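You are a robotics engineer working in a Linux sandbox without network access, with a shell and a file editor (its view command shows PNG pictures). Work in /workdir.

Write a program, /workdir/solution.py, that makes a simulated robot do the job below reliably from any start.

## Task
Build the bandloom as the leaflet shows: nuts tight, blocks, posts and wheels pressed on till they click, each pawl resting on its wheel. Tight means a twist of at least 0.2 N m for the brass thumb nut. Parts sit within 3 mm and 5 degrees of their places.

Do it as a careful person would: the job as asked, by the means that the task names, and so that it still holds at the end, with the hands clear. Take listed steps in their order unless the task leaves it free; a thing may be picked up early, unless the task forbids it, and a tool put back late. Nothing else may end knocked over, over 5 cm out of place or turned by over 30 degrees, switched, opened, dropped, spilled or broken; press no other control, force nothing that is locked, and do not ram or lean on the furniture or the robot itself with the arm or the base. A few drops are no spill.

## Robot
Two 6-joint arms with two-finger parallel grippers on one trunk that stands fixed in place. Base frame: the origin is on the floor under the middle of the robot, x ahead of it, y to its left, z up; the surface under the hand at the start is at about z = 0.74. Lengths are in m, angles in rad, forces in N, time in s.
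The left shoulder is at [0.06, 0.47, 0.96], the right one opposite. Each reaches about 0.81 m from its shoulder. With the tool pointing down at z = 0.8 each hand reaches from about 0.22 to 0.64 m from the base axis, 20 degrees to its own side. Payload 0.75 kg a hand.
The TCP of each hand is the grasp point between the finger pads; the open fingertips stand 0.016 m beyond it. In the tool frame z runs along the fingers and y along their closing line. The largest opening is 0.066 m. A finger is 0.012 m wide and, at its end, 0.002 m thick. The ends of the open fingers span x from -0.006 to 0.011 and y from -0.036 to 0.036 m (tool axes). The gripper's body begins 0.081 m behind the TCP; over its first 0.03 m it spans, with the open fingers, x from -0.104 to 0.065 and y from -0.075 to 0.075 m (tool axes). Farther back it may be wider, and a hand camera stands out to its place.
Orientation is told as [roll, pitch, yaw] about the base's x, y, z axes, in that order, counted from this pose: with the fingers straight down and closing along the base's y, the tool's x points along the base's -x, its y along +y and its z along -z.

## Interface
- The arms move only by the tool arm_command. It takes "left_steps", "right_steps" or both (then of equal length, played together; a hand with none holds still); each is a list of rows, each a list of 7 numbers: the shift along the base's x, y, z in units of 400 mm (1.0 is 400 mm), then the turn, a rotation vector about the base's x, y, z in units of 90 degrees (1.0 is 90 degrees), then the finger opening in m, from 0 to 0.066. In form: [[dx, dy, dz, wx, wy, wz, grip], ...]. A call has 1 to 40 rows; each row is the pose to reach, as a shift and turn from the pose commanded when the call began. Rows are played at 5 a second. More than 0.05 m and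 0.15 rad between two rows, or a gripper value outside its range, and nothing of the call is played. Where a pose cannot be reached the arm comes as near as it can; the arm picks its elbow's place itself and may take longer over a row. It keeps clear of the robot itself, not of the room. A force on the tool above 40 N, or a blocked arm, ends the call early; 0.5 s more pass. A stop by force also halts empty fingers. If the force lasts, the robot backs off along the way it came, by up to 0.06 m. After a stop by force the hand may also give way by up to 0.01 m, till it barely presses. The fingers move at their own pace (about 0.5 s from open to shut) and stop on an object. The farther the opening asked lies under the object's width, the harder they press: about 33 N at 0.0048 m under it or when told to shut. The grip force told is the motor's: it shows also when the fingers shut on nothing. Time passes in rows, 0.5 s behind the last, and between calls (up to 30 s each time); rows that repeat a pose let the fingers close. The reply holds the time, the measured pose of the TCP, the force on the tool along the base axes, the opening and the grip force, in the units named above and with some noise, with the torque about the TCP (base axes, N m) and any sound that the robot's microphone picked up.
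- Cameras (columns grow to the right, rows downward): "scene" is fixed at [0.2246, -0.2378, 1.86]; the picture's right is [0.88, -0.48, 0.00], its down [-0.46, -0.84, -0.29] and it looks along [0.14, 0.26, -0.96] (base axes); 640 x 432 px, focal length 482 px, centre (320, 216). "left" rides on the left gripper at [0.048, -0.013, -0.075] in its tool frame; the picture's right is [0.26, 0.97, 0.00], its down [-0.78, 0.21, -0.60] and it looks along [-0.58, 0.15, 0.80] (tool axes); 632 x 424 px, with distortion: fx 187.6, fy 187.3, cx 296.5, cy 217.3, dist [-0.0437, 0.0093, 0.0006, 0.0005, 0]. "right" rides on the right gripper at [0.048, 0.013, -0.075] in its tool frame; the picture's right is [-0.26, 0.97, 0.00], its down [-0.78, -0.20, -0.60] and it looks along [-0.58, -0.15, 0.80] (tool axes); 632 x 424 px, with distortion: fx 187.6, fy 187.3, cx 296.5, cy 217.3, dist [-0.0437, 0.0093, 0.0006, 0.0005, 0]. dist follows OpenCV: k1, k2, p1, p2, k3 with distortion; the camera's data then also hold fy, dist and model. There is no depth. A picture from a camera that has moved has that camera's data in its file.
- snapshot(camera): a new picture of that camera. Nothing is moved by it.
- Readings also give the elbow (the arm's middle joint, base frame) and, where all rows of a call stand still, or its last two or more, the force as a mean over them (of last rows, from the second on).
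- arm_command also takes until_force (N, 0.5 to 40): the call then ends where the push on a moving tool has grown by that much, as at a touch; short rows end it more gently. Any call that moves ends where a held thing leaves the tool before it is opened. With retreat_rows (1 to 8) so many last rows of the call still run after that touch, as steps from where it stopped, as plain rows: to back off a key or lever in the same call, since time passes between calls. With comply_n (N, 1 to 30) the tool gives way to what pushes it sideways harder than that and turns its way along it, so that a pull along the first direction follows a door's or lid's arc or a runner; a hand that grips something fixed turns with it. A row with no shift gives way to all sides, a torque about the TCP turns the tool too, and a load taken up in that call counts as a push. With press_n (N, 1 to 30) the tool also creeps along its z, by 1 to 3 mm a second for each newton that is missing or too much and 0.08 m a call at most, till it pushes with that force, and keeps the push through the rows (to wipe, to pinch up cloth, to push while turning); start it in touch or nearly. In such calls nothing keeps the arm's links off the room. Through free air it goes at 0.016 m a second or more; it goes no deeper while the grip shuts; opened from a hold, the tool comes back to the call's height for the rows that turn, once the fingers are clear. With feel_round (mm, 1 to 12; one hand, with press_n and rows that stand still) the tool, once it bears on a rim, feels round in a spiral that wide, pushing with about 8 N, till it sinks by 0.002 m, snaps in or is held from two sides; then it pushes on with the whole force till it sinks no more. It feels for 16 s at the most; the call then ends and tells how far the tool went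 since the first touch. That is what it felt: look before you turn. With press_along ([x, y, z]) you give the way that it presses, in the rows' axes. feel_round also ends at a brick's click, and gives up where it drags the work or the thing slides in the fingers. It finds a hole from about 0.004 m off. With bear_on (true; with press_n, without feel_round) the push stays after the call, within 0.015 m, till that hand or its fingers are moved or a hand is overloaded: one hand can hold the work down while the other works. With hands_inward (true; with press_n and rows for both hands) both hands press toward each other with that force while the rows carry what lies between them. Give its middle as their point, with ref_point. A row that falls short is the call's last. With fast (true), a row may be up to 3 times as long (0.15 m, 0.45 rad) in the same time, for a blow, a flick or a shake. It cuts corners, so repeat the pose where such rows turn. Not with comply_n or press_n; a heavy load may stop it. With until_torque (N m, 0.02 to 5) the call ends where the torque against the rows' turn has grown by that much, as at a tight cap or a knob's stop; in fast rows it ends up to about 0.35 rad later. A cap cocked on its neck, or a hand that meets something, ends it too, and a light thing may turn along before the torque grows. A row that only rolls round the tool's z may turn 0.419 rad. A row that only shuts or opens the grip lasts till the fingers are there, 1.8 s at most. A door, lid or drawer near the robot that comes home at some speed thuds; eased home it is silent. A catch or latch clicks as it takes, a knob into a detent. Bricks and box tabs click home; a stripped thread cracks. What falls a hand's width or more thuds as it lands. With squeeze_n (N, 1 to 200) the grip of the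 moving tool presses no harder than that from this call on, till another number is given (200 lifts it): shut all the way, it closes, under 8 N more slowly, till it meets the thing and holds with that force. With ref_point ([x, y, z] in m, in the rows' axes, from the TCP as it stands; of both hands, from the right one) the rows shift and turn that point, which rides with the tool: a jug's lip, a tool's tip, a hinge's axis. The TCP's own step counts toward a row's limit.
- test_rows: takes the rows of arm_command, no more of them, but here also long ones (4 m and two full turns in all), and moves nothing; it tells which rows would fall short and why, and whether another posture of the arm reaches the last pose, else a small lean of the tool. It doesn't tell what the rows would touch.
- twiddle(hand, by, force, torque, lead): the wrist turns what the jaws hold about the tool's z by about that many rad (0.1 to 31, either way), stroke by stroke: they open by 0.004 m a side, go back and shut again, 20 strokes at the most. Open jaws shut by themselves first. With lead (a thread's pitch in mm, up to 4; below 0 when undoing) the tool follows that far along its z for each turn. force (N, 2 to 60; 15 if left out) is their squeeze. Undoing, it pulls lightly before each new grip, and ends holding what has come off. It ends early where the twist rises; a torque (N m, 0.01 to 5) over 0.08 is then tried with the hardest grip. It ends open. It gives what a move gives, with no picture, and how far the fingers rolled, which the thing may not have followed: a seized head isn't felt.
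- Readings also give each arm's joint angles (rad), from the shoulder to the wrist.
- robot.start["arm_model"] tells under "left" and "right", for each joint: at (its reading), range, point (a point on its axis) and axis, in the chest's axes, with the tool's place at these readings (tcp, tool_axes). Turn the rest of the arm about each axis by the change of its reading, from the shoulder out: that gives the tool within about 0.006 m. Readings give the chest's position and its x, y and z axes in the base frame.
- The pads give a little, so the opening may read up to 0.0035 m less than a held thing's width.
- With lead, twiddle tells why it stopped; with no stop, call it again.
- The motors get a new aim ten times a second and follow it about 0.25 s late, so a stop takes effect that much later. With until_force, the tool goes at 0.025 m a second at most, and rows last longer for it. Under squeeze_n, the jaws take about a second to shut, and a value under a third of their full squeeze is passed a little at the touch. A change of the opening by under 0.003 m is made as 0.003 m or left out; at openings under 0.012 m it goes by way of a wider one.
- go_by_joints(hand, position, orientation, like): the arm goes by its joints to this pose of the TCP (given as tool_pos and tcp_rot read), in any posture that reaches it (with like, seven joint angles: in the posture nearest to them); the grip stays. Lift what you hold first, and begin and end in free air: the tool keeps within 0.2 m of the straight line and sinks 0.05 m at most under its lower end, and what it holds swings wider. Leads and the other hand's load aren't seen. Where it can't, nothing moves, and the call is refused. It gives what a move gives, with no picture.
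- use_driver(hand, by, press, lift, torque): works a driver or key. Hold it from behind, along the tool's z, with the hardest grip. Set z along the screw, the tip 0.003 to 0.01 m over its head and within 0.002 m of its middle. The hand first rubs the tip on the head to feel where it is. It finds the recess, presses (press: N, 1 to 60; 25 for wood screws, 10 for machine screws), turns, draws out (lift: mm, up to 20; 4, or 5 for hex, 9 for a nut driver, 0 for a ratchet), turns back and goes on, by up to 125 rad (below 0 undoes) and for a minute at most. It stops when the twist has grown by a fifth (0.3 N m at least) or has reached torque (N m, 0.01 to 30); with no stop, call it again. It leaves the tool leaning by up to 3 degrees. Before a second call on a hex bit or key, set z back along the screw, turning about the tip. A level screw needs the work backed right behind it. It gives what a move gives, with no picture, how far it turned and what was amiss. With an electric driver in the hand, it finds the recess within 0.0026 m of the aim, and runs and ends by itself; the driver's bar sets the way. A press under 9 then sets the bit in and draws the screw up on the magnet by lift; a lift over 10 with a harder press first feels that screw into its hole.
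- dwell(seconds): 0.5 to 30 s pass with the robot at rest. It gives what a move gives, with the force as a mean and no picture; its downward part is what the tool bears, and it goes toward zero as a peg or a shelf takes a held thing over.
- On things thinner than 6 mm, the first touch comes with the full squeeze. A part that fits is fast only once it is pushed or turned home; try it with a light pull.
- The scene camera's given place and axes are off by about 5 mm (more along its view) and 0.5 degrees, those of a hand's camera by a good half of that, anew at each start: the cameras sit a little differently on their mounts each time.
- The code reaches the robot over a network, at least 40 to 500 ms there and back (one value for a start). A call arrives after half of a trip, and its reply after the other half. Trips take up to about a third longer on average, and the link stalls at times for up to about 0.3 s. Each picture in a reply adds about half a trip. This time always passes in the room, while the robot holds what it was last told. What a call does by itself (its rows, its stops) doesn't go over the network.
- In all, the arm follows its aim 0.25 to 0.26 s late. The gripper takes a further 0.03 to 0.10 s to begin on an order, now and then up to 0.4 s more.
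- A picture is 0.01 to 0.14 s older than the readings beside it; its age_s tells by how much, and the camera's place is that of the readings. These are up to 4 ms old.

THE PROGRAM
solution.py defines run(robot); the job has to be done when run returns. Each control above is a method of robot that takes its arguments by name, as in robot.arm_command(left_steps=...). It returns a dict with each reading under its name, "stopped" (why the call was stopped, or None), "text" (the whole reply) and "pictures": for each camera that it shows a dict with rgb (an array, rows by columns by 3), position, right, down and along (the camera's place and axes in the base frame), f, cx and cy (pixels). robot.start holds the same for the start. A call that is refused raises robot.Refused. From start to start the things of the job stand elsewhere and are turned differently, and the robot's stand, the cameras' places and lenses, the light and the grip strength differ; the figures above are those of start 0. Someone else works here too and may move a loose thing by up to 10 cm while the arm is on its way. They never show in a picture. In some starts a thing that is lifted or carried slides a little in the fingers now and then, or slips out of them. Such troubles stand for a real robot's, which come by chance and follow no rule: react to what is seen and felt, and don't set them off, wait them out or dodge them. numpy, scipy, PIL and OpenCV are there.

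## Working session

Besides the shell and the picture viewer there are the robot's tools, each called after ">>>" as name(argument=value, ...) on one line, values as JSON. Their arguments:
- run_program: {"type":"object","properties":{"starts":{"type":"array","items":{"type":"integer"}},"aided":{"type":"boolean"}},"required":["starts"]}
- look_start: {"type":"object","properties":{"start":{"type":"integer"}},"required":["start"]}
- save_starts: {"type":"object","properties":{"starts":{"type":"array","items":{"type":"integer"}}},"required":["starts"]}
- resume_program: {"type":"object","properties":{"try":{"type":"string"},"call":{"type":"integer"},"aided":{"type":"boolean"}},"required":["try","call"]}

Start 0 reads:
clock: 0.0
left_tool_pos: [0.327, 0.1351, 1.0453]
left_tcp_rot: [0.017, 0.016, -0.002]
left_contact_force: [0.1, 0.6, -0.6]
left_ft_torque: [-0.03, -0.06, 0.03]
left_finger_gap: 0.0661
left_grasp_force: 0.1
left_joint angles: [0.897, 0.255, 0.0, 1.283, 0.002, 1.627, 0.894]
left_elbow: [0.1428, 0.366, 1.2348]
right_tool_pos: [0.3238, -0.1407, 1.0128]
right_tcp_rot: [-0.016, 0.012, 0.005]
right_contact_force: [-0.4, -0.3, 0.0]
right_ft_torque: [0.0, 0.0, -0.01]
right_finger_gap: 0.0661
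right_grasp_force: 0.0
right_joint angles: [0.895, 0.232, 0.0, 1.424, 0.0, 1.506, 0.89]
right_elbow: [0.1389, -0.3712, 1.2379]
chest position: [-0.0002, -0.0, 0.9601]
chest axes: [[1.0, 0.0, 0.0], [0.0, 1.0, 0.0], [0.0, 0.0, 1.0]]
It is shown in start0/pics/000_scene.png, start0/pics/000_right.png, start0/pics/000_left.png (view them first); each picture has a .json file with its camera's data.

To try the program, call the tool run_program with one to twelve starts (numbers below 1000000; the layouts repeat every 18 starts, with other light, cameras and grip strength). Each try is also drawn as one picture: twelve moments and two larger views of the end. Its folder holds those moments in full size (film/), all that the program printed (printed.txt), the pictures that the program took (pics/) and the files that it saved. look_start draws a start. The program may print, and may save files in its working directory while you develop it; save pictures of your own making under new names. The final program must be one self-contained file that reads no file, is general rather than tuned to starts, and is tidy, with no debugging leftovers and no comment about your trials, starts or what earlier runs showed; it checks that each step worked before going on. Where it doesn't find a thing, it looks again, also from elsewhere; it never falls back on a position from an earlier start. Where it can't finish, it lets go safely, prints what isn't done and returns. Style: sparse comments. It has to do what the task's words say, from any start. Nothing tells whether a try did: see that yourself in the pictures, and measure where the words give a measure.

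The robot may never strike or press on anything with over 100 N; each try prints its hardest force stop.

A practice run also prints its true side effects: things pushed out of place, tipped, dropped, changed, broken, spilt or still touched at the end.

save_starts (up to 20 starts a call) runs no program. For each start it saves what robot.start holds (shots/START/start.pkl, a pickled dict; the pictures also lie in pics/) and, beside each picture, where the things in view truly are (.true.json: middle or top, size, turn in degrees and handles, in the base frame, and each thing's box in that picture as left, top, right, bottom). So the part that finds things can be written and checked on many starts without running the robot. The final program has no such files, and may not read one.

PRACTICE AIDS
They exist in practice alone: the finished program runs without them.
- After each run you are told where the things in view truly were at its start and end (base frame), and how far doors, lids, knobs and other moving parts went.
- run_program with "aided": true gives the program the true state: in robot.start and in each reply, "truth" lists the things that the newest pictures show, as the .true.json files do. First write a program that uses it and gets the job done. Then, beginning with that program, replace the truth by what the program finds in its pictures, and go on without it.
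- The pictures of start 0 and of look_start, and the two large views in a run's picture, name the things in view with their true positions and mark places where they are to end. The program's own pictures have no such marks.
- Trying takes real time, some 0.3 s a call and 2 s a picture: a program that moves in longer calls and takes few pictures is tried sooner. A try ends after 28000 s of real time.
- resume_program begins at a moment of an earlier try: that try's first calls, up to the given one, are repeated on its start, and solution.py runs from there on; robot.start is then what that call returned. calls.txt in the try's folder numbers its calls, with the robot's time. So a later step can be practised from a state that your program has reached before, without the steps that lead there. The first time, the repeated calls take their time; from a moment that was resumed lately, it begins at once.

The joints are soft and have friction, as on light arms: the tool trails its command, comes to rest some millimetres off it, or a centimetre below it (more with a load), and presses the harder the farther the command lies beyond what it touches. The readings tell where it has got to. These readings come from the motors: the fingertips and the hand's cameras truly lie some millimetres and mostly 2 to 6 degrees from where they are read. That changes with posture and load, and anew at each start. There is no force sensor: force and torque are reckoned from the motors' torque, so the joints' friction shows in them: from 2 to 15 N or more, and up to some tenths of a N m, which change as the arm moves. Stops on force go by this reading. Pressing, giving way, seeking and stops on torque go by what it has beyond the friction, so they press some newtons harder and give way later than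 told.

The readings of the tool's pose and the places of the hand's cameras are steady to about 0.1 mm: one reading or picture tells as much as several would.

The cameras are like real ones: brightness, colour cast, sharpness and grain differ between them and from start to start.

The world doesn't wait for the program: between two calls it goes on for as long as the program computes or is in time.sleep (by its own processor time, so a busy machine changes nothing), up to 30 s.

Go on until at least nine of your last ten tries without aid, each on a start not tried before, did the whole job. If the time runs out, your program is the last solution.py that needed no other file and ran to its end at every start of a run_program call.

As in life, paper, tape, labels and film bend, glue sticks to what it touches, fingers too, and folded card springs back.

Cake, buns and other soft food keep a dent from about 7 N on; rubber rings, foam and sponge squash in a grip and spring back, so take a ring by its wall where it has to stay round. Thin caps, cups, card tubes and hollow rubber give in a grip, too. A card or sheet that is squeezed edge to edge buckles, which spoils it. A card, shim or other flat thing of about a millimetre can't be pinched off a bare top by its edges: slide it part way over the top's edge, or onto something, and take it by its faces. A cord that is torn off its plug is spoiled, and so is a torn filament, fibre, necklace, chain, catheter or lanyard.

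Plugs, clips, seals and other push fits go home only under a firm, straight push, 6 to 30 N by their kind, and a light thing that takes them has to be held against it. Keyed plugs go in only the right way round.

```bash
cd /workdir; ls -laR . | head -50; cat start0/pics/*.json; nproc; free -g; python3 -c "import cv2, numpy, scipy; print(cv2.__version__, numpy.__version__, scipy.__version__)"; pip list 2>/dev/null
```

```text
.:
total 16
drwxr-xr-x  4 agent agent 4096 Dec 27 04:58 .
drwxr-xr-x 22 root  root  4096 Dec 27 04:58 ..
drwxr-xr-x  2 agent agent 4096 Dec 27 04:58 pics
drwxr-xr-x  3 agent agent 4096 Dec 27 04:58 start0

./pics:
total 8
drwxr-xr-x 2 agent agent 4096 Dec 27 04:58 .
drwxr-xr-x 4 agent agent 4096 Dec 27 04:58 ..

./start0:
total 12
drwxr-xr-x 3 agent agent 4096 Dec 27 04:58 .
drwxr-xr-x 4 agent agent 4096 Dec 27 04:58 ..
drwxr-xr-x 2 agent agent 4096 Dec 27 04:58 pics

./start0/pics:
total 1328
drwxr-xr-x 2 agent agent   4096 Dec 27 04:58 .
drwxr-xr-x 3 agent agent   4096 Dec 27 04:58 ..
-rw-r--r-- 1 agent agent    275 Jan  1  1970 000_left.json
-rw-r--r-- 1 agent agent 444750 Jan  1  1970 000_left.png
-rw-r--r-- 1 agent agent    275 Jan  1  1970 000_right.json
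-rw-r--r-- 1 agent agent 399616 Jan  1  1970 000_right.png
-rw-r--r-- 1 agent agent    197 Jan  1  1970 000_scene.json
-rw-r--r-- 1 agent agent 487474 Jan  1  1970 000_scene.png
{"position": [0.2798, 0.1218, 1.1208], "right": [-0.2536, 0.967, 0.0216], "down": [0.7851, 0.1927, 0.5887], "along": [0.5651, 0.1663, -0.8081], "f": 187.6, "cx": 296.5, "cy": 217.3, "fy": 187.3, "dist": [-0.0437, 0.0093, 0.0006, 0.0005, 0], "model": "radial", "age_s": 0.038}{"position": [0.2756, -0.128, 1.0879], "right": [0.2501, 0.968, -0.0182], "down": [0.7841, -0.1915, 0.5903], "along": [0.568, -0.1619, -0.807], "f": 187.6, "cx": 296.5, "cy": 217.3, "fy": 187.3, "dist": [-0.0437, 0.0093, 0.0006, 0.0005, 0], "model": "radial", "age_s": 0.036}{"position": [0.2246, -0.2378, 1.86], "right": [0.8768, -0.4809, 0.0], "down": [-0.4597, -0.8381, -0.2937], "along": [0.1412, 0.2575, -0.9559], "f": 481.6, "cx": 320.0, "cy": 216.0, "age_s": 0.087}2
               total        used        free      shared  buff/cache   available
Mem:               3           0           3           0           0           3
Swap:              0           0           0
4.12.0 2.3.5 1.16.1
```

View /workdir/start0/pics/000_scene.png

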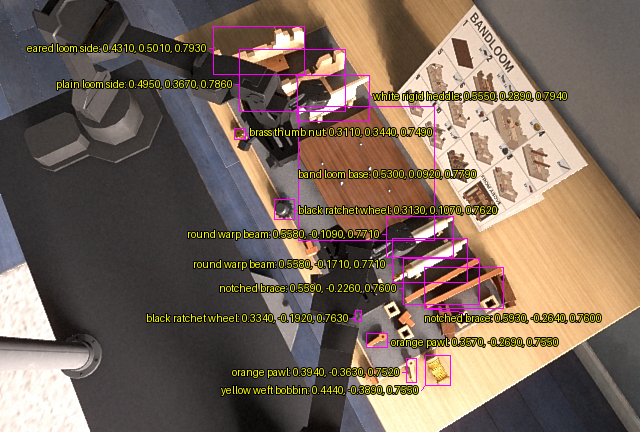

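View /workdir/start0/pics/000_left.png

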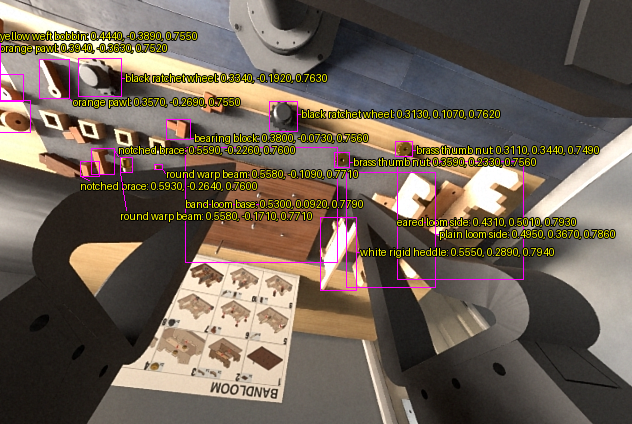

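View /workdir/start0/pics/000_right.png

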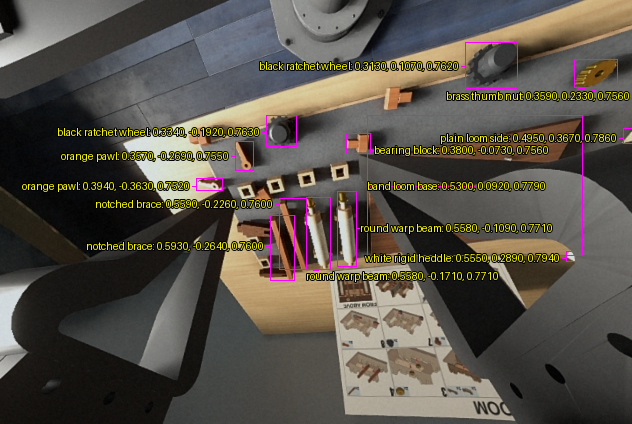

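>>> save_starts(starts=[0,1,2,3,4,5,6,7,8,9,10,11,12,13,14,15,16,17])

```text
shots/0: start.pkl, pics/000_scene.true.json, pics/000_right.true.json, pics/000_left.true.json
shots/1: start.pkl, pics/000_scene.true.json, pics/000_right.true.json, pics/000_left.true.json
shots/2: start.pkl, pics/000_scene.true.json, pics/000_right.true.json, pics/000_left.true.json
shots/3: start.pkl, pics/000_scene.true.json, pics/000_right.true.json, pics/000_left.true.json
shots/4: start.pkl, pics/000_scene.true.json, pics/000_right.true.json, pics/000_left.true.json
shots/5: start.pkl, pics/000_scene.true.json, pics/000_right.true.json, pics/000_left.true.json
shots/6: start.pkl, pics/000_scene.true.json, pics/000_right.true.json, pics/000_left.true.json
shots/7: start.pkl, pics/000_scene.true.json, pics/000_right.true.json, pics/000_left.true.json
shots/8: start.pkl, pics/000_scene.true.json, pics/000_right.true.json, pics/000_left.true.json
shots/9: start.pkl, pics/000_scene.true.json, pics/000_right.true.json, pics/000_left.true.json
shots/10: start.pkl, pics/000_scene.true.json, pics/000_right.true.json, pics/000_left.true.json
shots/11: start.pkl, pics/000_scene.true.json, pics/000_right.true.json, pics/000_left.true.json
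shots/12: start.pkl, pics/000_scene.true.json, pics/000_right.true.json, pics/000_left.true.json
shots/13: start.pkl, pics/000_scene.true.json, pics/000_right.true.json, pics/000_left.true.json
shots/14: start.pkl, pics/000_scene.true.json, pics/000_right.true.json, pics/000_left.true.json
shots/15: start.pkl, pics/000_scene.true.json, pics/000_right.true.json, pics/000_left.true.json
shots/16: start.pkl, pics/000_scene.true.json, pics/000_right.true.json, pics/000_left.true.json
shots/17: start.pkl, pics/000_scene.true.json, pics/000_right.true.json, pics/000_left.true.json
```

>>> look_start(start=1)

```text
clock: 0.0
left_tool_pos: [0.4314, 0.3118, 1.0179]
left_tcp_rot: [0.007, 0.019, -0.002]
left_contact_force: [0.2, 0.4, -1.0]
left_ft_torque: [0.0, 0.0, -0.03]
left_finger_gap: 0.0659
left_grasp_force: 0.1
left_joint angles: [0.401, 0.169, 0.0, 1.494, 0.002, 1.499, 0.4]
left_elbow: [0.1609, 0.427, 1.246]
right_tool_pos: [0.2817, -0.0599, 1.0561]
right_tcp_rot: [-0.019, 0.011, 0.007]
right_contact_force: [-0.5, -0.4, 0.3]
right_ft_torque: [0.0, -0.02, -0.01]
right_finger_gap: 0.0659
right_grasp_force: 0.1
right_joint angles: [1.075, 0.408, 0.0, 1.016, 0.002, 1.74, 1.068]
right_elbow: [0.143, -0.317, 1.212]
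chest position: [-0.0002, 0.0, 0.96]
chest axes: [[1.0, 0.0004, 0.0], [-0.0004, 1.0, 0.0], [0.0, 0.0, 1.0]]
pictures: runs/002_start1/pics/000_scene.png, runs/002_start1/pics/000_right.png, runs/002_start1/pics/000_left.png
```

```bash
cd /workdir; ls -R shots/0 runs; python3 -c "
import json,pickle
for c in ['scene','left','right']:
    d=json.load(open('shots/0/pics/000_%s.true.json'%c))
    print(c,type(d))
    if isinstance(d,dict):
        for k,v in d.items():
            if isinstance(v,list):
                for t in v: print('  ',t)
            else: print(k,v)
    else:
        for t in d: print('  ',t)
s=pickle.load(open('shots/0/start.pkl','rb'))
for k,v in s.items():
    if k!='pictures': print(k,v)
print(s['pictures']['left'].keys())
"
```

```text
runs:
002_start1

runs/002_start1:
pics

runs/002_start1/pics:
000_left.json
000_left.png
000_right.json
000_right.png
000_scene.json
000_scene.png

shots/0:
pics
start.pkl

shots/0/pics:
000_left.json
000_left.png
000_left.true.json
000_right.json
000_right.png
000_right.true.json
000_scene.json
000_scene.png
000_scene.true.json
scene <class 'dict'>
time_s 0.0
   {'name': 'band loom base', 'centre': [0.53, 0.092, 0.779], 'size': [0.304, 0.231, 0.061], 'yaw': -90.0, 'tilt': 0, 'foot_top_z': [0.749, 0.81], 'box': [298, 106, 434, 240]}
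   {'name': 'eared loom side', 'centre': [0.431, 0.501, 0.793], 'size': [0.296, 0.082, 0.089], 'yaw': 174.0, 'tilt': 0, 'foot_top_z': [0.749, 0.838], 'box': [213, 26, 304, 74]}
   {'name': 'plain loom side', 'centre': [0.495, 0.367, 0.786], 'size': [0.296, 0.064, 0.075], 'yaw': 180.0, 'tilt': 0, 'foot_top_z': [0.749, 0.824], 'box': [239, 49, 345, 111]}
   {'name': 'notched brace', 'centre': [0.559, -0.226, 0.76], 'size': [0.198, 0.012, 0.022], 'yaw': 0.0, 'tilt': 0, 'foot_top_z': [0.749, 0.771], 'box': [403, 258, 479, 304]}
   {'name': 'round warp beam', 'centre': [0.558, -0.109, 0.771], 'size': [0.028, 0.028, 0.2], 'yaw': -90.0, 'tilt': 90, 'foot_top_z': [0.755, 0.786], 'box': [386, 216, 453, 257]}
   {'name': 'notched brace', 'centre': [0.593, -0.264, 0.76], 'size': [0.198, 0.012, 0.022], 'yaw': -4.0, 'tilt': 0, 'foot_top_z': [0.749, 0.771], 'box': [424, 267, 503, 308]}
   {'name': 'round warp beam', 'centre': [0.558, -0.171, 0.771], 'size': [0.028, 0.028, 0.2], 'yaw': -90.0, 'tilt': 90, 'foot_top_z': [0.755, 0.786], 'box': [392, 238, 467, 282]}
   {'name': 'orange pawl', 'centre': [0.357, -0.269, 0.755], 'size': [0.05, 0.017, 0.012], 'yaw': 180.0, 'tilt': 180, 'foot_top_z': [0.749, 0.761], 'box': [366, 333, 387, 347]}
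   {'name': 'orange pawl', 'centre': [0.394, -0.363, 0.752], 'size': [0.05, 0.017, 0.012], 'yaw': -107.0, 'tilt': 13, 'foot_top_z': [0.74, 0.764], 'box': [406, 358, 416, 382]}
   {'name': 'white rigid heddle', 'centre': [0.555, 0.289, 0.794], 'size': [0.008, 0.2, 0.082], 'yaw': -90.0, 'tilt': 0, 'foot_top_z': [0.753, 0.835], 'box': [297, 75, 369, 121]}
   {'name': 'yellow weft bobbin', 'centre': [0.444, -0.389, 0.755], 'size': [0.032, 0.032, 0.055], 'yaw': 178.0, 'tilt': 90, 'foot_top_z': [0.734, 0.776], 'box': [425, 355, 450, 385]}
   {'name': 'brass thumb nut', 'centre': [0.359, 0.233, 0.756], 'size': [0.027, 0.027, 0.014], 'yaw': 171.0, 'tilt': 0, 'foot_top_z': [0.749, 0.763]}
   {'name': 'brass thumb nut', 'centre': [0.311, 0.344, 0.749], 'size': [0.027, 0.027, 0.014], 'yaw': 175.0, 'tilt': 15, 'foot_top_z': [0.738, 0.759], 'box': [234, 128, 245, 139]}
   {'name': 'black ratchet wheel', 'centre': [0.313, 0.107, 0.762], 'size': [0.047, 0.047, 0.028], 'yaw': 105.0, 'tilt': 21, 'foot_top_z': [0.738, 0.785], 'box': [274, 199, 294, 219]}
   {'name': 'black ratchet wheel', 'centre': [0.334, -0.192, 0.763], 'size': [0.047, 0.047, 0.028], 'yaw': -144.0, 'tilt': 0, 'foot_top_z': [0.749, 0.777], 'box': [355, 310, 361, 321]}
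   {'name': 'bearing block', 'centre': [0.38, -0.073, 0.756], 'size': [0.028, 0.014, 0.033], 'yaw': 170.0, 'tilt': 90, 'foot_top_z': [0.749, 0.763]}
left <class 'dict'>
time_s 0.0
   {'name': 'band loom base', 'centre': [0.53, 0.092, 0.779], 'size': [0.304, 0.231, 0.061], 'yaw': -90.0, 'tilt': 0, 'foot_top_z': [0.749, 0.81], 'box': [185, 147, 337, 262]}
   {'name': 'eared loom side', 'centre': [0.431, 0.501, 0.793], 'size': [0.296, 0.082, 0.089], 'yaw': 174.0, 'tilt': 0, 'foot_top_z': [0.749, 0.838], 'box': [397, 161, 523, 279]}
   {'name': 'plain loom side', 'centre': [0.495, 0.367, 0.786], 'size': [0.296, 0.064, 0.075], 'yaw': 180.0, 'tilt': 0, 'foot_top_z': [0.749, 0.824], 'box': [346, 172, 435, 287]}
   {'name': 'notched brace', 'centre': [0.559, -0.226, 0.76], 'size': [0.198, 0.012, 0.022], 'yaw': 0.0, 'tilt': 0, 'foot_top_z': [0.749, 0.771], 'box': [91, 148, 114, 174]}
   {'name': 'round warp beam', 'centre': [0.558, -0.109, 0.771], 'size': [0.028, 0.028, 0.2], 'yaw': -90.0, 'tilt': 90, 'foot_top_z': [0.755, 0.786], 'box': [154, 164, 162, 169]}
   {'name': 'notched brace', 'centre': [0.593, -0.264, 0.76], 'size': [0.198, 0.012, 0.022], 'yaw': -4.0, 'tilt': 0, 'foot_top_z': [0.749, 0.771], 'box': [80, 161, 99, 176]}
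   {'name': 'round warp beam', 'centre': [0.558, -0.171, 0.771], 'size': [0.028, 0.028, 0.2], 'yaw': -90.0, 'tilt': 90, 'foot_top_z': [0.755, 0.786], 'box': [120, 157, 132, 172]}
   {'name': 'orange pawl', 'centre': [0.357, -0.269, 0.755], 'size': [0.05, 0.017, 0.012], 'yaw': 180.0, 'tilt': 180, 'foot_top_z': [0.749, 0.761], 'box': [39, 59, 69, 98]}
   {'name': 'orange pawl', 'centre': [0.394, -0.363, 0.752], 'size': [0.05, 0.017, 0.012], 'yaw': -107.0, 'tilt': 13, 'foot_top_z': [0.74, 0.764], 'box': [-24, 74, 23, 101]}
   {'name': 'white rigid heddle', 'centre': [0.555, 0.289, 0.794], 'size': [0.008, 0.2, 0.082], 'yaw': -90.0, 'tilt': 0, 'foot_top_z': [0.753, 0.835], 'box': [320, 217, 356, 290]}
   {'name': 'yellow weft bobbin', 'centre': [0.444, -0.389, 0.755], 'size': [0.032, 0.032, 0.055], 'yaw': 178.0, 'tilt': 90, 'foot_top_z': [0.734, 0.776], 'box': [-42, 100, 30, 132]}
   {'name': 'brass thumb nut', 'centre': [0.359, 0.233, 0.756], 'size': [0.027, 0.027, 0.014], 'yaw': 171.0, 'tilt': 0, 'foot_top_z': [0.749, 0.763], 'box': [334, 152, 349, 167]}
   {'name': 'brass thumb nut', 'centre': [0.311, 0.344, 0.749], 'size': [0.027, 0.027, 0.014], 'yaw': 175.0, 'tilt': 15, 'foot_top_z': [0.738, 0.759], 'box': [395, 141, 412, 156]}
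   {'name': 'black ratchet wheel', 'centre': [0.313, 0.107, 0.762], 'size': [0.047, 0.047, 0.028], 'yaw': 105.0, 'tilt': 21, 'foot_top_z': [0.738, 0.785], 'box': [269, 101, 297, 131]}
   {'name': 'black ratchet wheel', 'centre': [0.334, -0.192, 0.763], 'size': [0.047, 0.047, 0.028], 'yaw': -144.0, 'tilt': 0, 'foot_top_z': [0.749, 0.777], 'box': [78, 58, 121, 96]}
   {'name': 'bearing block', 'centre': [0.38, -0.073, 0.756], 'size': [0.028, 0.014, 0.033], 'yaw': 170.0, 'tilt': 90, 'foot_top_z': [0.749, 0.763], 'box': [166, 119, 190, 139]}
right <class 'dict'>
time_s 0.0
   {'name': 'band loom base', 'centre': [0.53, 0.092, 0.779], 'size': [0.304, 0.231, 0.061], 'yaw': -90.0, 'tilt': 0, 'foot_top_z': [0.749, 0.81], 'box': [367, 115, 582, 255]}
   {'name': 'eared loom side', 'centre': [0.431, 0.501, 0.793], 'size': [0.296, 0.082, 0.089], 'yaw': 174.0, 'tilt': 0, 'foot_top_z': [0.749, 0.838]}
   {'name': 'plain loom side', 'centre': [0.495, 0.367, 0.786], 'size': [0.296, 0.064, 0.075], 'yaw': 180.0, 'tilt': 0, 'foot_top_z': [0.749, 0.824], 'box': [623, 128, 635, 143]}
   {'name': 'notched brace', 'centre': [0.559, -0.226, 0.76], 'size': [0.198, 0.012, 0.022], 'yaw': 0.0, 'tilt': 0, 'foot_top_z': [0.749, 0.771], 'box': [279, 198, 306, 269]}
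   {'name': 'round warp beam', 'centre': [0.558, -0.109, 0.771], 'size': [0.028, 0.028, 0.2], 'yaw': -90.0, 'tilt': 90, 'foot_top_z': [0.755, 0.786], 'box': [337, 191, 356, 266]}
   {'name': 'notched brace', 'centre': [0.593, -0.264, 0.76], 'size': [0.198, 0.012, 0.022], 'yaw': -4.0, 'tilt': 0, 'foot_top_z': [0.749, 0.771], 'box': [270, 215, 294, 280]}
   {'name': 'round warp beam', 'centre': [0.558, -0.171, 0.771], 'size': [0.028, 0.028, 0.2], 'yaw': -90.0, 'tilt': 90, 'foot_top_z': [0.755, 0.786], 'box': [306, 197, 330, 269]}
   {'name': 'orange pawl', 'centre': [0.357, -0.269, 0.755], 'size': [0.05, 0.017, 0.012], 'yaw': 180.0, 'tilt': 180, 'foot_top_z': [0.749, 0.761], 'box': [235, 141, 253, 170]}
   {'name': 'orange pawl', 'centre': [0.394, -0.363, 0.752], 'size': [0.05, 0.017, 0.012], 'yaw': -107.0, 'tilt': 13, 'foot_top_z': [0.74, 0.764], 'box': [196, 178, 222, 190]}
   {'name': 'white rigid heddle', 'centre': [0.555, 0.289, 0.794], 'size': [0.008, 0.2, 0.082], 'yaw': -90.0, 'tilt': 0, 'foot_top_z': [0.753, 0.835], 'box': [566, 251, 575, 261]}
   {'name': 'yellow weft bobbin', 'centre': [0.444, -0.389, 0.755], 'size': [0.032, 0.032, 0.055], 'yaw': 178.0, 'tilt': 90, 'foot_top_z': [0.734, 0.776]}
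   {'name': 'brass thumb nut', 'centre': [0.359, 0.233, 0.756], 'size': [0.027, 0.027, 0.014], 'yaw': 171.0, 'tilt': 0, 'foot_top_z': [0.749, 0.763], 'box': [574, 59, 617, 87]}
   {'name': 'brass thumb nut', 'centre': [0.311, 0.344, 0.749], 'size': [0.027, 0.027, 0.014], 'yaw': 175.0, 'tilt': 15, 'foot_top_z': [0.738, 0.759]}
   {'name': 'black ratchet wheel', 'centre': [0.313, 0.107, 0.762], 'size': [0.047, 0.047, 0.028], 'yaw': 105.0, 'tilt': 21, 'foot_top_z': [0.738, 0.785], 'box': [465, 42, 517, 88]}
   {'name': 'black ratchet wheel', 'centre': [0.334, -0.192, 0.763], 'size': [0.047, 0.047, 0.028], 'yaw': -144.0, 'tilt': 0, 'foot_top_z': [0.749, 0.777], 'box': [266, 115, 296, 146]}
   {'name': 'bearing block', 'centre': [0.38, -0.073, 0.756], 'size': [0.028, 0.014, 0.033], 'yaw': 170.0, 'tilt': 90, 'foot_top_z': [0.749, 0.763], 'box': [346, 133, 370, 153]}
stopped None
text clock: 0.0
left_tool_pos: [0.327, 0.1351, 1.0453]
left_tcp_rot: [0.017, 0.016, -0.002]
left_contact_force: [0.1, 0.6, -0.6]
left_ft_torque: [-0.03, -0.06, 0.03]
left_finger_gap: 0.0661
left_grasp_force: 0.1
left_joint angles: [0.897, 0.255, 0.0, 1.283, 0.002, 1.627, 0.894]
left_elbow: [0.1428, 0.366, 1.2348]
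right_tool_pos: [0.3238, -0.1407, 1.0128]
right_tcp_rot: [-0.016, 0.012, 0.005]
right_contact_force: [-0.4, -0.3, 0.0]
right_ft_torque: [0.0, 0.0, -0.01]
right_finger_gap: 0.0661
right_grasp_force: 0.0
right_joint angles: [0.895, 0.232, 0.0, 1.424, 0.0, 1.506, 0.89]
right_elbow: [0.1389, -0.3712, 1.2379]
chest position: [-0.0002, -0.0, 0.9601]
chest axes: [[1.0, 0.0, 0.0], [0.0, 1.0, 0.0], [0.0, 0.0, 1.0]]
clock 0.0
left_tool_pos [0.327, 0.1351, 1.0453]
left_tcp_rot [0.017, 0.016, -0.002]
left_contact_force [0.1, 0.6, -0.6]
left_ft_torque [-0.03, -0.06, 0.03]
left_finger_gap 0.0661
left_grasp_force 0.1
left_joint angles [0.897, 0.255, 0.0, 1.283, 0.002, 1.627, 0.894]
left_elbow [0.1428, 0.366, 1.2348]
right_tool_pos [0.3238, -0.1407, 1.0128]
right_tcp_rot [-0.016, 0.012, 0.005]
right_contact_force [-0.4, -0.3, 0.0]
right_ft_torque [0.0, 0.0, -0.01]
right_finger_gap 0.0661
right_grasp_force 0.0
right_joint angles [0.895, 0.232, 0.0, 1.424, 0.0, 1.506, 0.89]
right_elbow [0.1389, -0.3712, 1.2379]
chest position [-0.0002, -0.0, 0.9601]
chest axes [[1.0, 0.0, 0.0], [0.0, 1.0, 0.0], [0.0, 0.0, 1.0]]
arm_model {'left': {'at': [0.89692, 0.25464, 0.0, 1.28369, 0.00175, 1.62717, 0.89378], 'range': [[-3.05433, 3.05433], [-1.81514, 1.22173], [0.0, 0.0], [0.03491, 3.10669], [-3.05433, 3.05433], [-1.8326, 2.19911], [-3.05433, 3.05433]], 'point': [[0.06, 0.47, -0.048], [0.06, 0.47, 0.0], [0.06, 0.47, 0.0], [0.1431, 0.3659, 0.2753], [0.2678, 0.2097, 0.2818], [0.3302, 0.1316, 0.2851], [0.3285, 0.1334, 0.1804]], 'axis': [[0.0, 0.0, -1.0], [0.7814, 0.624, 0.0], [0.0, 0.0, 0.0], [0.7814, 0.624, 0.0], [-0.6237, 0.781, -0.0325], [0.7815, 0.6239, -0.0018], [0.0162, -0.0175, 0.9997]], 'slides': [False, False, False, False, False, False, False], 'tcp': [0.327, 0.1351, 0.0854], 'tool_axes': [[-0.9999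, 0.0023, 0.0155], [0.0025, 0.9998, 0.0174], [-0.0154, 0.0175, -0.9997]]}, 'right': {'at': [0.8957, 0.23265, 0.0, 1.42367, 0.0, 1.50639, 0.88925], 'range': [[-3.05433, 3.05433], [-1.81514, 1.22173], [0.0, 0.0], [0.03491, 3.10669], [-3.05433, 3.05433], [-1.8326, 2.19911], [-3.05433, 3.05433]], 'point': [[0.06, -0.47, -0.0481], [0.06, -0.47, 0.0], [0.06, -0.47, 0.0], [0.1394, -0.3708, 0.2782], [0.264, -0.2152, 0.2611], [0.3263, -0.1375, 0.2526], [0.3249, -0.1392, 0.1478]], 'axis': [[0.0, 0.0, 1.0], [-0.7806, 0.625, 0.0], [0.0, 0.0, 0.0], [-0.7806, 0.625, 0.0], [0.6227, 0.7778, -0.0854], [-0.7806, 0.625, -0.0001], [-0.0131, -0.0165, -0.9998]], 'slides': [False, False, False, False, False, False, False], 'tcp': [0.3237, -0.1408, 0.0529], 'tool_axes': [[-0.9999, -0.0055, 0.0124], [-0.0057, 0.9998, -0.0164], [-0.0123, -0.0165, -0.9998]]}}
dict_keys(['position', 'right', 'down', 'along', 'f', 'cx', 'cy', 'fy', 'dist', 'model', 'age_s', 'rgb'])
```

View /workdir/runs/002_start1/pics/000_scene.png

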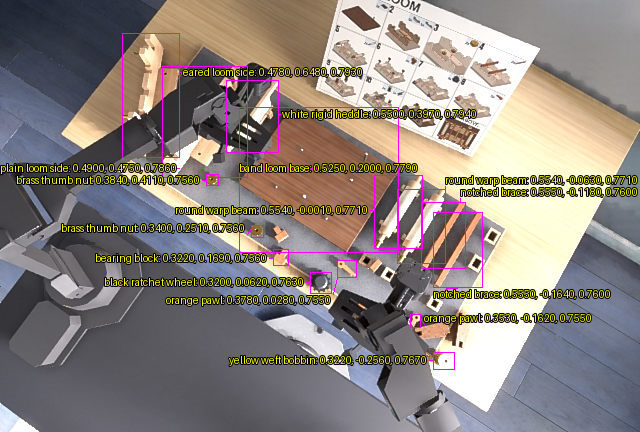

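```bash
cd /workdir; python3 -c "
import json,pickle
for s in range(18):
    print('start',s)
    seen={}
    for c in ['scene','left','right']:
        d=json.load(open('shots/%d/pics/000_%s.true.json'%(s,c)))
        for k,v in d.items():
            if isinstance(v,list):
                for t in v: seen[(t['name'],tuple(t['centre']))]=t
    for k,t in sorted(seen.items()): print('   %-22s %s yaw %6.0f tilt %4.0f z %s'%(t['name'],t['centre'],t['yaw'],t['tilt'],t['foot_top_z']), {a:b for a,b in t.items() if a not in('name','centre','yaw','tilt','foot_top_z','size','box')} or '')
" | head -120
python3 -c "
from PIL import Image
ims=[Image.open('/workdir/shots/%d/pics/000_scene.png'%s) for s in range(18)]
for k in range(3):
    W=Image.new('RGB',(640*3,432*2))
    for i in range(6): W.paste(ims[k*6+i],((i%3)*640,(i//3)*432))
    W.save('/workdir/pics/scenes%d.png'%k)
"
```

```text
start 0
   band loom base         [0.53, 0.092, 0.779] yaw    -90 tilt    0 z [0.749, 0.81] 
   bearing block          [0.38, -0.073, 0.756] yaw    170 tilt   90 z [0.749, 0.763] 
   black ratchet wheel    [0.313, 0.107, 0.762] yaw    105 tilt   21 z [0.738, 0.785] 
   black ratchet wheel    [0.334, -0.192, 0.763] yaw   -144 tilt    0 z [0.749, 0.777] 
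   brass thumb nut        [0.311, 0.344, 0.749] yaw    175 tilt   15 z [0.738, 0.759] 
   brass thumb nut        [0.359, 0.233, 0.756] yaw    171 tilt    0 z [0.749, 0.763] 
   eared loom side        [0.431, 0.501, 0.793] yaw    174 tilt    0 z [0.749, 0.838] 
   notched brace          [0.559, -0.226, 0.76] yaw      0 tilt    0 z [0.749, 0.771] 
   notched brace          [0.593, -0.264, 0.76] yaw     -4 tilt    0 z [0.749, 0.771] 
   orange pawl            [0.357, -0.269, 0.755] yaw    180 tilt  180 z [0.749, 0.761] 
   orange pawl            [0.394, -0.363, 0.752] yaw   -107 tilt   13 z [0.74, 0.764] 
   plain loom side        [0.495, 0.367, 0.786] yaw    180 tilt    0 z [0.749, 0.824] 
   round warp beam        [0.558, -0.171, 0.771] yaw    -90 tilt   90 z [0.755, 0.786] 
   round warp beam        [0.558, -0.109, 0.771] yaw    -90 tilt   90 z [0.755, 0.786] 
   white rigid heddle     [0.555, 0.289, 0.794] yaw    -90 tilt    0 z [0.753, 0.835] 
   yellow weft bobbin     [0.444, -0.389, 0.755] yaw    178 tilt   90 z [0.734, 0.776] 
start 1
   band loom base         [0.525, 0.2, 0.779] yaw    -90 tilt    0 z [0.749, 0.81] 
   bearing block          [0.322, 0.169, 0.756] yaw    -90 tilt   90 z [0.749, 0.763] 
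   black ratchet wheel    [0.309, -0.096, 0.761] yaw     60 tilt   21 z [0.737, 0.786] 
   black ratchet wheel    [0.32, 0.062, 0.763] yaw    -21 tilt    0 z [0.749, 0.777] 
   brass thumb nut        [0.34, 0.251, 0.756] yaw    172 tilt    0 z [0.749, 0.763] 
   brass thumb nut        [0.384, 0.411, 0.756] yaw    -78 tilt    0 z [0.749, 0.763] 
   eared loom side        [0.478, 0.648, 0.793] yaw   -151 tilt    5 z [0.739, 0.847] 
   notched brace          [0.555, -0.164, 0.76] yaw      0 tilt    0 z [0.749, 0.771] 
   notched brace          [0.555, -0.118, 0.76] yaw      0 tilt    0 z [0.749, 0.771] 
   orange pawl            [0.353, -0.162, 0.755] yaw   -180 tilt  180 z [0.749, 0.761] 
   orange pawl            [0.378, 0.028, 0.755] yaw    -95 tilt    0 z [0.749, 0.761] 
   plain loom side        [0.49, 0.475, 0.786] yaw   -180 tilt    0 z [0.749, 0.824] 
   round warp beam        [0.554, -0.063, 0.771] yaw    -90 tilt   90 z [0.755, 0.786] 
   round warp beam        [0.554, -0.001, 0.771] yaw    -90 tilt   90 z [0.755, 0.786] 
   white rigid heddle     [0.55, 0.397, 0.794] yaw    -90 tilt    0 z [0.753, 0.835] 
   yellow weft bobbin     [0.322, -0.256, 0.767] yaw     -6 tilt    0 z [0.74, 0.795] 
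start 2
   band loom base         [0.576, 0.15, 0.779] yaw    -90 tilt    0 z [0.749, 0.81] 
   bearing block          [0.366, 0.231, 0.756] yaw      3 tilt   90 z [0.749, 0.763] 
   black ratchet wheel    [0.381, -0.071, 0.763] yaw   -173 tilt    0 z [0.749, 0.777] 
   black ratchet wheel    [0.48, -0.284, 0.763] yaw   -112 tilt    0 z [0.749, 0.777] 
   brass thumb nut        [0.355, 0.405, 0.749] yaw    -13 tilt   14 z [0.738, 0.759] 
   brass thumb nut        [0.373, 0.28, 0.756] yaw     -4 tilt    0 z [0.749, 0.763] 
   eared loom side        [0.578, 0.576, 0.793] yaw   -163 tilt    0 z [0.749, 0.838] 
   notched brace          [0.605, -0.214, 0.76] yaw      0 tilt    0 z [0.749, 0.771] 
   notched brace          [0.605, -0.168, 0.76] yaw      0 tilt    0 z [0.749, 0.771] 
   orange pawl            [0.381, -0.279, 0.755] yaw    147 tilt    0 z [0.749, 0.761] 
   orange pawl            [0.403, -0.212, 0.755] yaw   -180 tilt  180 z [0.749, 0.761] 
   plain loom side        [0.54, 0.425, 0.786] yaw    180 tilt    0 z [0.749, 0.824] 
   round warp beam        [0.604, -0.113, 0.771] yaw    -90 tilt   90 z [0.755, 0.786] 
   round warp beam        [0.604, -0.051, 0.771] yaw    -90 tilt   90 z [0.755, 0.786] 
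   white rigid heddle     [0.6, 0.347, 0.794] yaw    -90 tilt    0 z [0.753, 0.835] 
   yellow weft bobbin     [0.561, -0.287, 0.776] yaw     66 tilt    0 z [0.749, 0.804] 
start 3
   band loom base         [0.526, 0.2, 0.779] yaw    -90 tilt    0 z [0.749, 0.81] 
   bearing block          [0.369, 0.089, 0.756] yaw      0 tilt   90 z [0.749, 0.763] 
   black ratchet wheel    [0.307, 0.147, 0.761] yaw   -121 tilt   20 z [0.737, 0.785] 
   black ratchet wheel    [0.322, -0.09, 0.763] yaw     69 tilt    0 z [0.749, 0.777] 
   brass thumb nut        [0.306, 0.387, 0.75] yaw   -145 tilt   47 z [0.733, 0.768] 
   brass thumb nut        [0.325, 0.313, 0.756] yaw    100 tilt    0 z [0.749, 0.763] 
   eared loom side        [0.535, 0.632, 0.793] yaw     29 tilt    0 z [0.749, 0.838] 
   notched brace          [0.554, -0.151, 0.76] yaw   -175 tilt    0 z [0.749, 0.771] 
   notched brace          [0.555, -0.118, 0.76] yaw      0 tilt    0 z [0.749, 0.771] 
   orange pawl            [0.353, -0.162, 0.755] yaw   -180 tilt  180 z [0.749, 0.761] 
   orange pawl            [0.406, -0.255, 0.752] yaw   -101 tilt   13 z [0.74, 0.763] 
   plain loom side        [0.49, 0.475, 0.786] yaw    180 tilt    0 z [0.749, 0.824] 
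   round warp beam        [0.554, -0.063, 0.771] yaw    -90 tilt   90 z [0.755, 0.786] 
   round warp beam        [0.554, -0.001, 0.771] yaw    -90 tilt   90 z [0.755, 0.786] 
   white rigid heddle     [0.55, 0.397, 0.794] yaw    -90 tilt    0 z [0.753, 0.835] 
   yellow weft bobbin     [0.478, -0.216, 0.776] yaw    -90 tilt    0 z [0.749, 0.804] 
start 4
   band loom base         [0.525, 0.15, 0.779] yaw    -90 tilt    0 z [0.749, 0.81] 
   bearing block          [0.409, -0.306, 0.751] yaw    127 tilt   81 z [0.737, 0.765] 
   black ratchet wheel    [0.352, -0.264, 0.763] yaw   -158 tilt    0 z [0.749, 0.777] 
   black ratchet wheel    [0.352, -0.062, 0.763] yaw    -90 tilt    0 z [0.749, 0.777] 
   brass thumb nut        [0.329, 0.152, 0.756] yaw    -16 tilt    0 z [0.749, 0.763] 
   brass thumb nut        [0.383, 0.243, 0.756] yaw    174 tilt    0 z [0.749, 0.763] 
   eared loom side        [0.535, 0.577, 0.793] yaw    -14 tilt    0 z [0.749, 0.838] 
   notched brace          [0.555, -0.214, 0.76] yaw      0 tilt    0 z [0.749, 0.771] 
   notched brace          [0.555, -0.168, 0.76] yaw      0 tilt    0 z [0.749, 0.771] 
   orange pawl            [0.302, -0.058, 0.746] yaw     84 tilt    0 z [0.74, 0.752] 
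   orange pawl            [0.353, -0.212, 0.755] yaw    180 tilt  180 z [0.749, 0.761] 
   plain loom side        [0.49, 0.425, 0.786] yaw    180 tilt    0 z [0.749, 0.824] 
   round warp beam        [0.554, -0.113, 0.771] yaw    -90 tilt   90 z [0.755, 0.786] 
   round warp beam        [0.554, -0.051, 0.771] yaw    -90 tilt   90 z [0.755, 0.786] 
   white rigid heddle     [0.55, 0.347, 0.794] yaw    -90 tilt    0 z [0.753, 0.835] 
   yellow weft bobbin     [0.462, -0.258, 0.776] yaw    -54 tilt    0 z [0.749, 0.804] 
start 5
   band loom base         [0.526, 0.1, 0.779] yaw    -90 tilt    0 z [0.749, 0.81] 
   bearing block          [0.369, -0.187, 0.756] yaw     54 tilt   90 z [0.749, 0.763] 
   black ratchet wheel    [0.308, -0.192, 0.761] yaw    118 tilt   21 z [0.737, 0.786] 
   black ratchet wheel    [0.32, 0.069, 0.763] yaw    -75 tilt    0 z [0.749, 0.777] 
   brass thumb nut        [0.3, 0.35, 0.747] yaw   -165 tilt    0 z [0.74, 0.754] 
   brass thumb nut        [0.352, 0.129, 0.756] yaw    165 tilt    0 z [0.749, 0.763] 
   eared loom side        [0.49, 0.489, 0.793] yaw    180 tilt    0 z [0.749, 0.838] 
   notched brace          [0.555, -0.218, 0.76] yaw      0 tilt    0 z [0.749, 0.771] 
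   notched brace          [0.67, -0.279, 0.76] yaw      5 tilt    5 z [0.74, 0.779] 
   orange pawl            [0.353, -0.262, 0.755] yaw   -180 tilt  180 z [0.749, 0.761] 
   orange pawl            [0.428, -0.357, 0.751] yaw    -75 tilt   13 z [0.74, 0.763] 
   plain loom side        [0.49, 0.375, 0.786] yaw    180 tilt    0 z [0.749, 0.824] 
   round warp beam        [0.554, -0.163, 0.771] yaw    -90 tilt   90 z [0.755, 0.786] 
   round warp beam        [0.554, -0.101, 0.771] yaw    -90 tilt   90 z [0.755, 0.786] 
   white rigid heddle     [0.55, 0.297, 0.794] yaw    -90 tilt    0 z [0.753, 0.835] 
   yellow weft bobbin     [0.348, -0.114, 0.776] yaw    153 tilt    0 z [0.749, 0.804] 
start 6
   band loom base         [0.526, 0.198, 0.779] yaw    -90 tilt    0 z [0.749, 0.81] 
   bearing block          [0.35, -0.028, 0.756] yaw     26 tilt   90 z [0.749, 0.763] 
   black ratchet wheel    [0.341, 0.069, 0.763] yaw     -7 tilt    0 z [0.749, 0.777] 
   black ratchet wheel    [0.342, 0.263, 0.763] yaw   -113 tilt    0 z [0.749, 0.777] 
   brass thumb nut        [0.344, 0.394, 0.756] yaw    -90 tilt    0 z [0.749, 0.763] 
   brass thumb nut        [0.401, 0.394, 0.756] yaw    -90 tilt    0 z [0.749, 0.763] 
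   eared loom side        [0.427, 0.66, 0.791] yaw    -18 tilt    6 z [0.738, 0.845] 
   notched brace          [0.557, -0.12, 0.76] yaw      0 tilt    0 z [0.749, 0.771] 
   notched brace          [0.558, -0.166, 0.76] yaw      0 tilt    0 z [0.749, 0.771] 
   orange pawl            [0.31, -0.081, 0.753] yaw   -132 tilt   21 z [0.739, 0.767] 
   orange pawl            [0.356, -0.165, 0.755] yaw   -180 tilt  180 z [0.749, 0.761] 
   plain loom side        [0.488, 0.473, 0.786] yaw   -180 tilt    0 z [0.749, 0.824] 
   round warp beam        [0.556, -0.065, 0.771] yaw    -90 tilt   90 z [0.755, 0.786] 
   round warp beam        [0.556, -0.003, 0.771] yaw    -90 tilt   90 z [0.755, 0.786] 
   white rigid heddle     [0.549, 0.395, 0.794] yaw    -90 tilt    0 z [0.753, 0.835] 
   yellow weft bobbin     [0.398, -0.092, 0.776] yaw    123 tilt    0 z [0.749, 0.804] 
start 7Traceback (most recent call last):
  File "<string>", line 11, in <module>
    for k,t in sorted(seen.items()): print('   %-22s %s yaw %6.0f tilt %4.0f z %s'%(t['name'],t['centre'],t['yaw'],t['tilt'],t['foot_top_z']), {a:b for a,b in t.items() if a not in('name','centre','yaw','tilt','foot_top_z','size','box')} or '')
                                     ~~~~~^^^^^^^^^^^^^^^^^^^^^^^^^^^^^^^^^^^^^^^^^^^^^^^^^^^^^^^^^^^^^^^^^^^^^^^^^^^^^^^^^^^^^^^^^^^^^^^^^^^^^^^^^^^^^^^^^^^^^^^^^^^^^^^^^^^^^^^^^^^^^^^^^^^^^^^^^^^^^^^^^^^^^^^^^^^^^^^^^^^^^^^^^^^^^^^^^^^^^^^^^^
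BrokenPipeError: [Errno 32] Broken pipe
```

View /workdir/pics/scenes0.png

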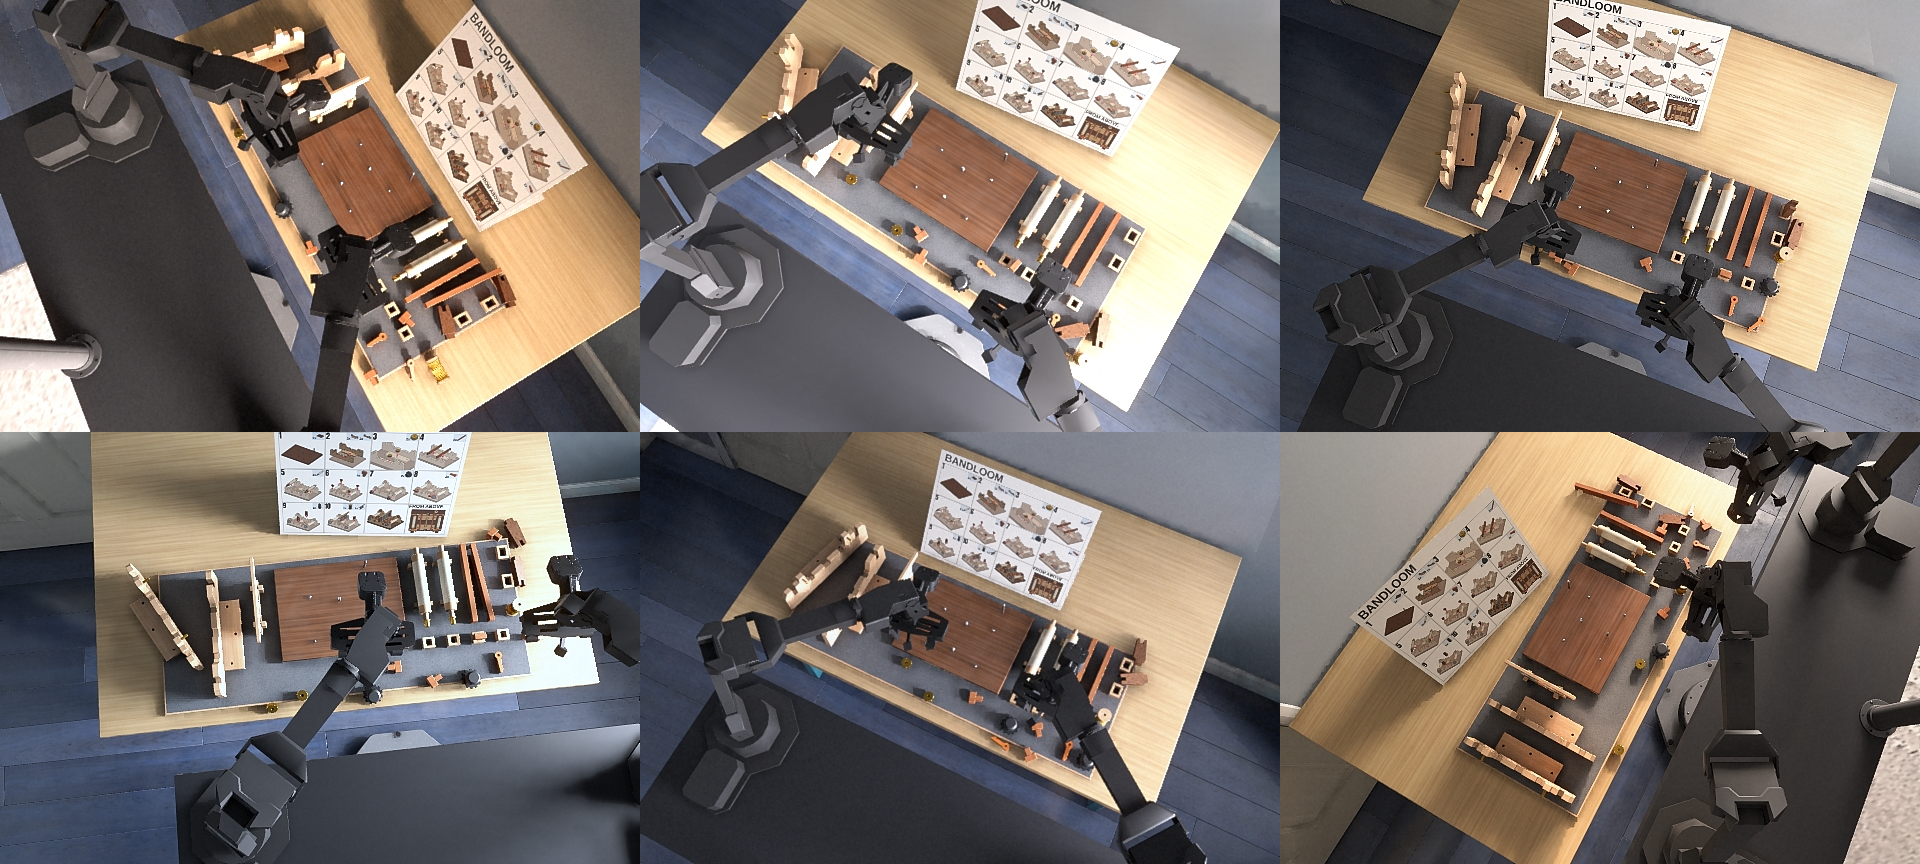

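```bash
cd /workdir; mkdir -p dev; cat > dev/util.py <<'E'
import numpy as np, json, cv2, pickle, glob, os
from PIL import Image
def load(path):
    d=json.load(open(path.replace('.png','.json')))
    d['rgb']=np.array(Image.open(path).convert('RGB'))
    return d
def KD(c):
    K=np.array([[c['f'],0,c['cx']],[0,c.get('fy',c['f']),c['cy']],[0,0,1.]])
    return K,np.array(c.get('dist',[0,0,0,0,0]),float)
def RC(c):
    R=np.array([c['right'],c['down'],c['along']],float).T
    u,s,v=np.linalg.svd(R); return u@v,np.array(c['position'],float)
def ray(c,uv):
    K,D=KD(c); R,p=RC(c)
    n=cv2.undistortPointsIter(np.array(uv,float).reshape(-1,1,2),K,D,None,None,(3,50,1e-9)).reshape(-1,2)
    d=np.c_[n,np.ones(len(n))]@R.T
    return p,d/np.linalg.norm(d,axis=1)[:,None]
def tri(obs):
    A=np.zeros((3,3));b=np.zeros(3)
    for c,uv in obs:
        p,d=ray(c,uv);d=d[0];M=np.eye(3)-np.outer(d,d);A+=M;b+=M@p
    return np.linalg.solve(A,b)
def onz(c,uv,z):
    p,d=ray(c,uv); return p+d*((z-p[2])/d[:,2:3])
def zoom(path,box,k,out,interp=cv2.INTER_CUBIC):
    a=cv2.imread(path)[box[1]:box[3],box[0]:box[2]]
    cv2.imwrite(out,cv2.resize(a,None,fx=k,fy=k,interpolation=interp))
E
cd dev; python3 -c "
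from util import *
s=load('../shots/0/pics/000_scene.png');l=load('../shots/0/pics/000_left.png');r=load('../shots/0/pics/000_right.png')
print(tri([(s,(473,6)),(l,(292,402))]))
print(tri([(s,(397,92)),(l,(298,275))]))
print(tri([(s,(484,232)),(r,(337,278))]))
print(tri([(s,(587,166)),(r,(346,413))]))
zoom('../shots/3/pics/000_scene.png',(260,0,560,260),5,'../pics/z.png')
"
```

```text
[0.84842678 0.24912258 1.02967584]
[0.71342584 0.24720169 0.78379835]
[ 0.69814188 -0.14967203  0.78757624]
[ 0.83461474 -0.16738706  1.0237163 ]
```

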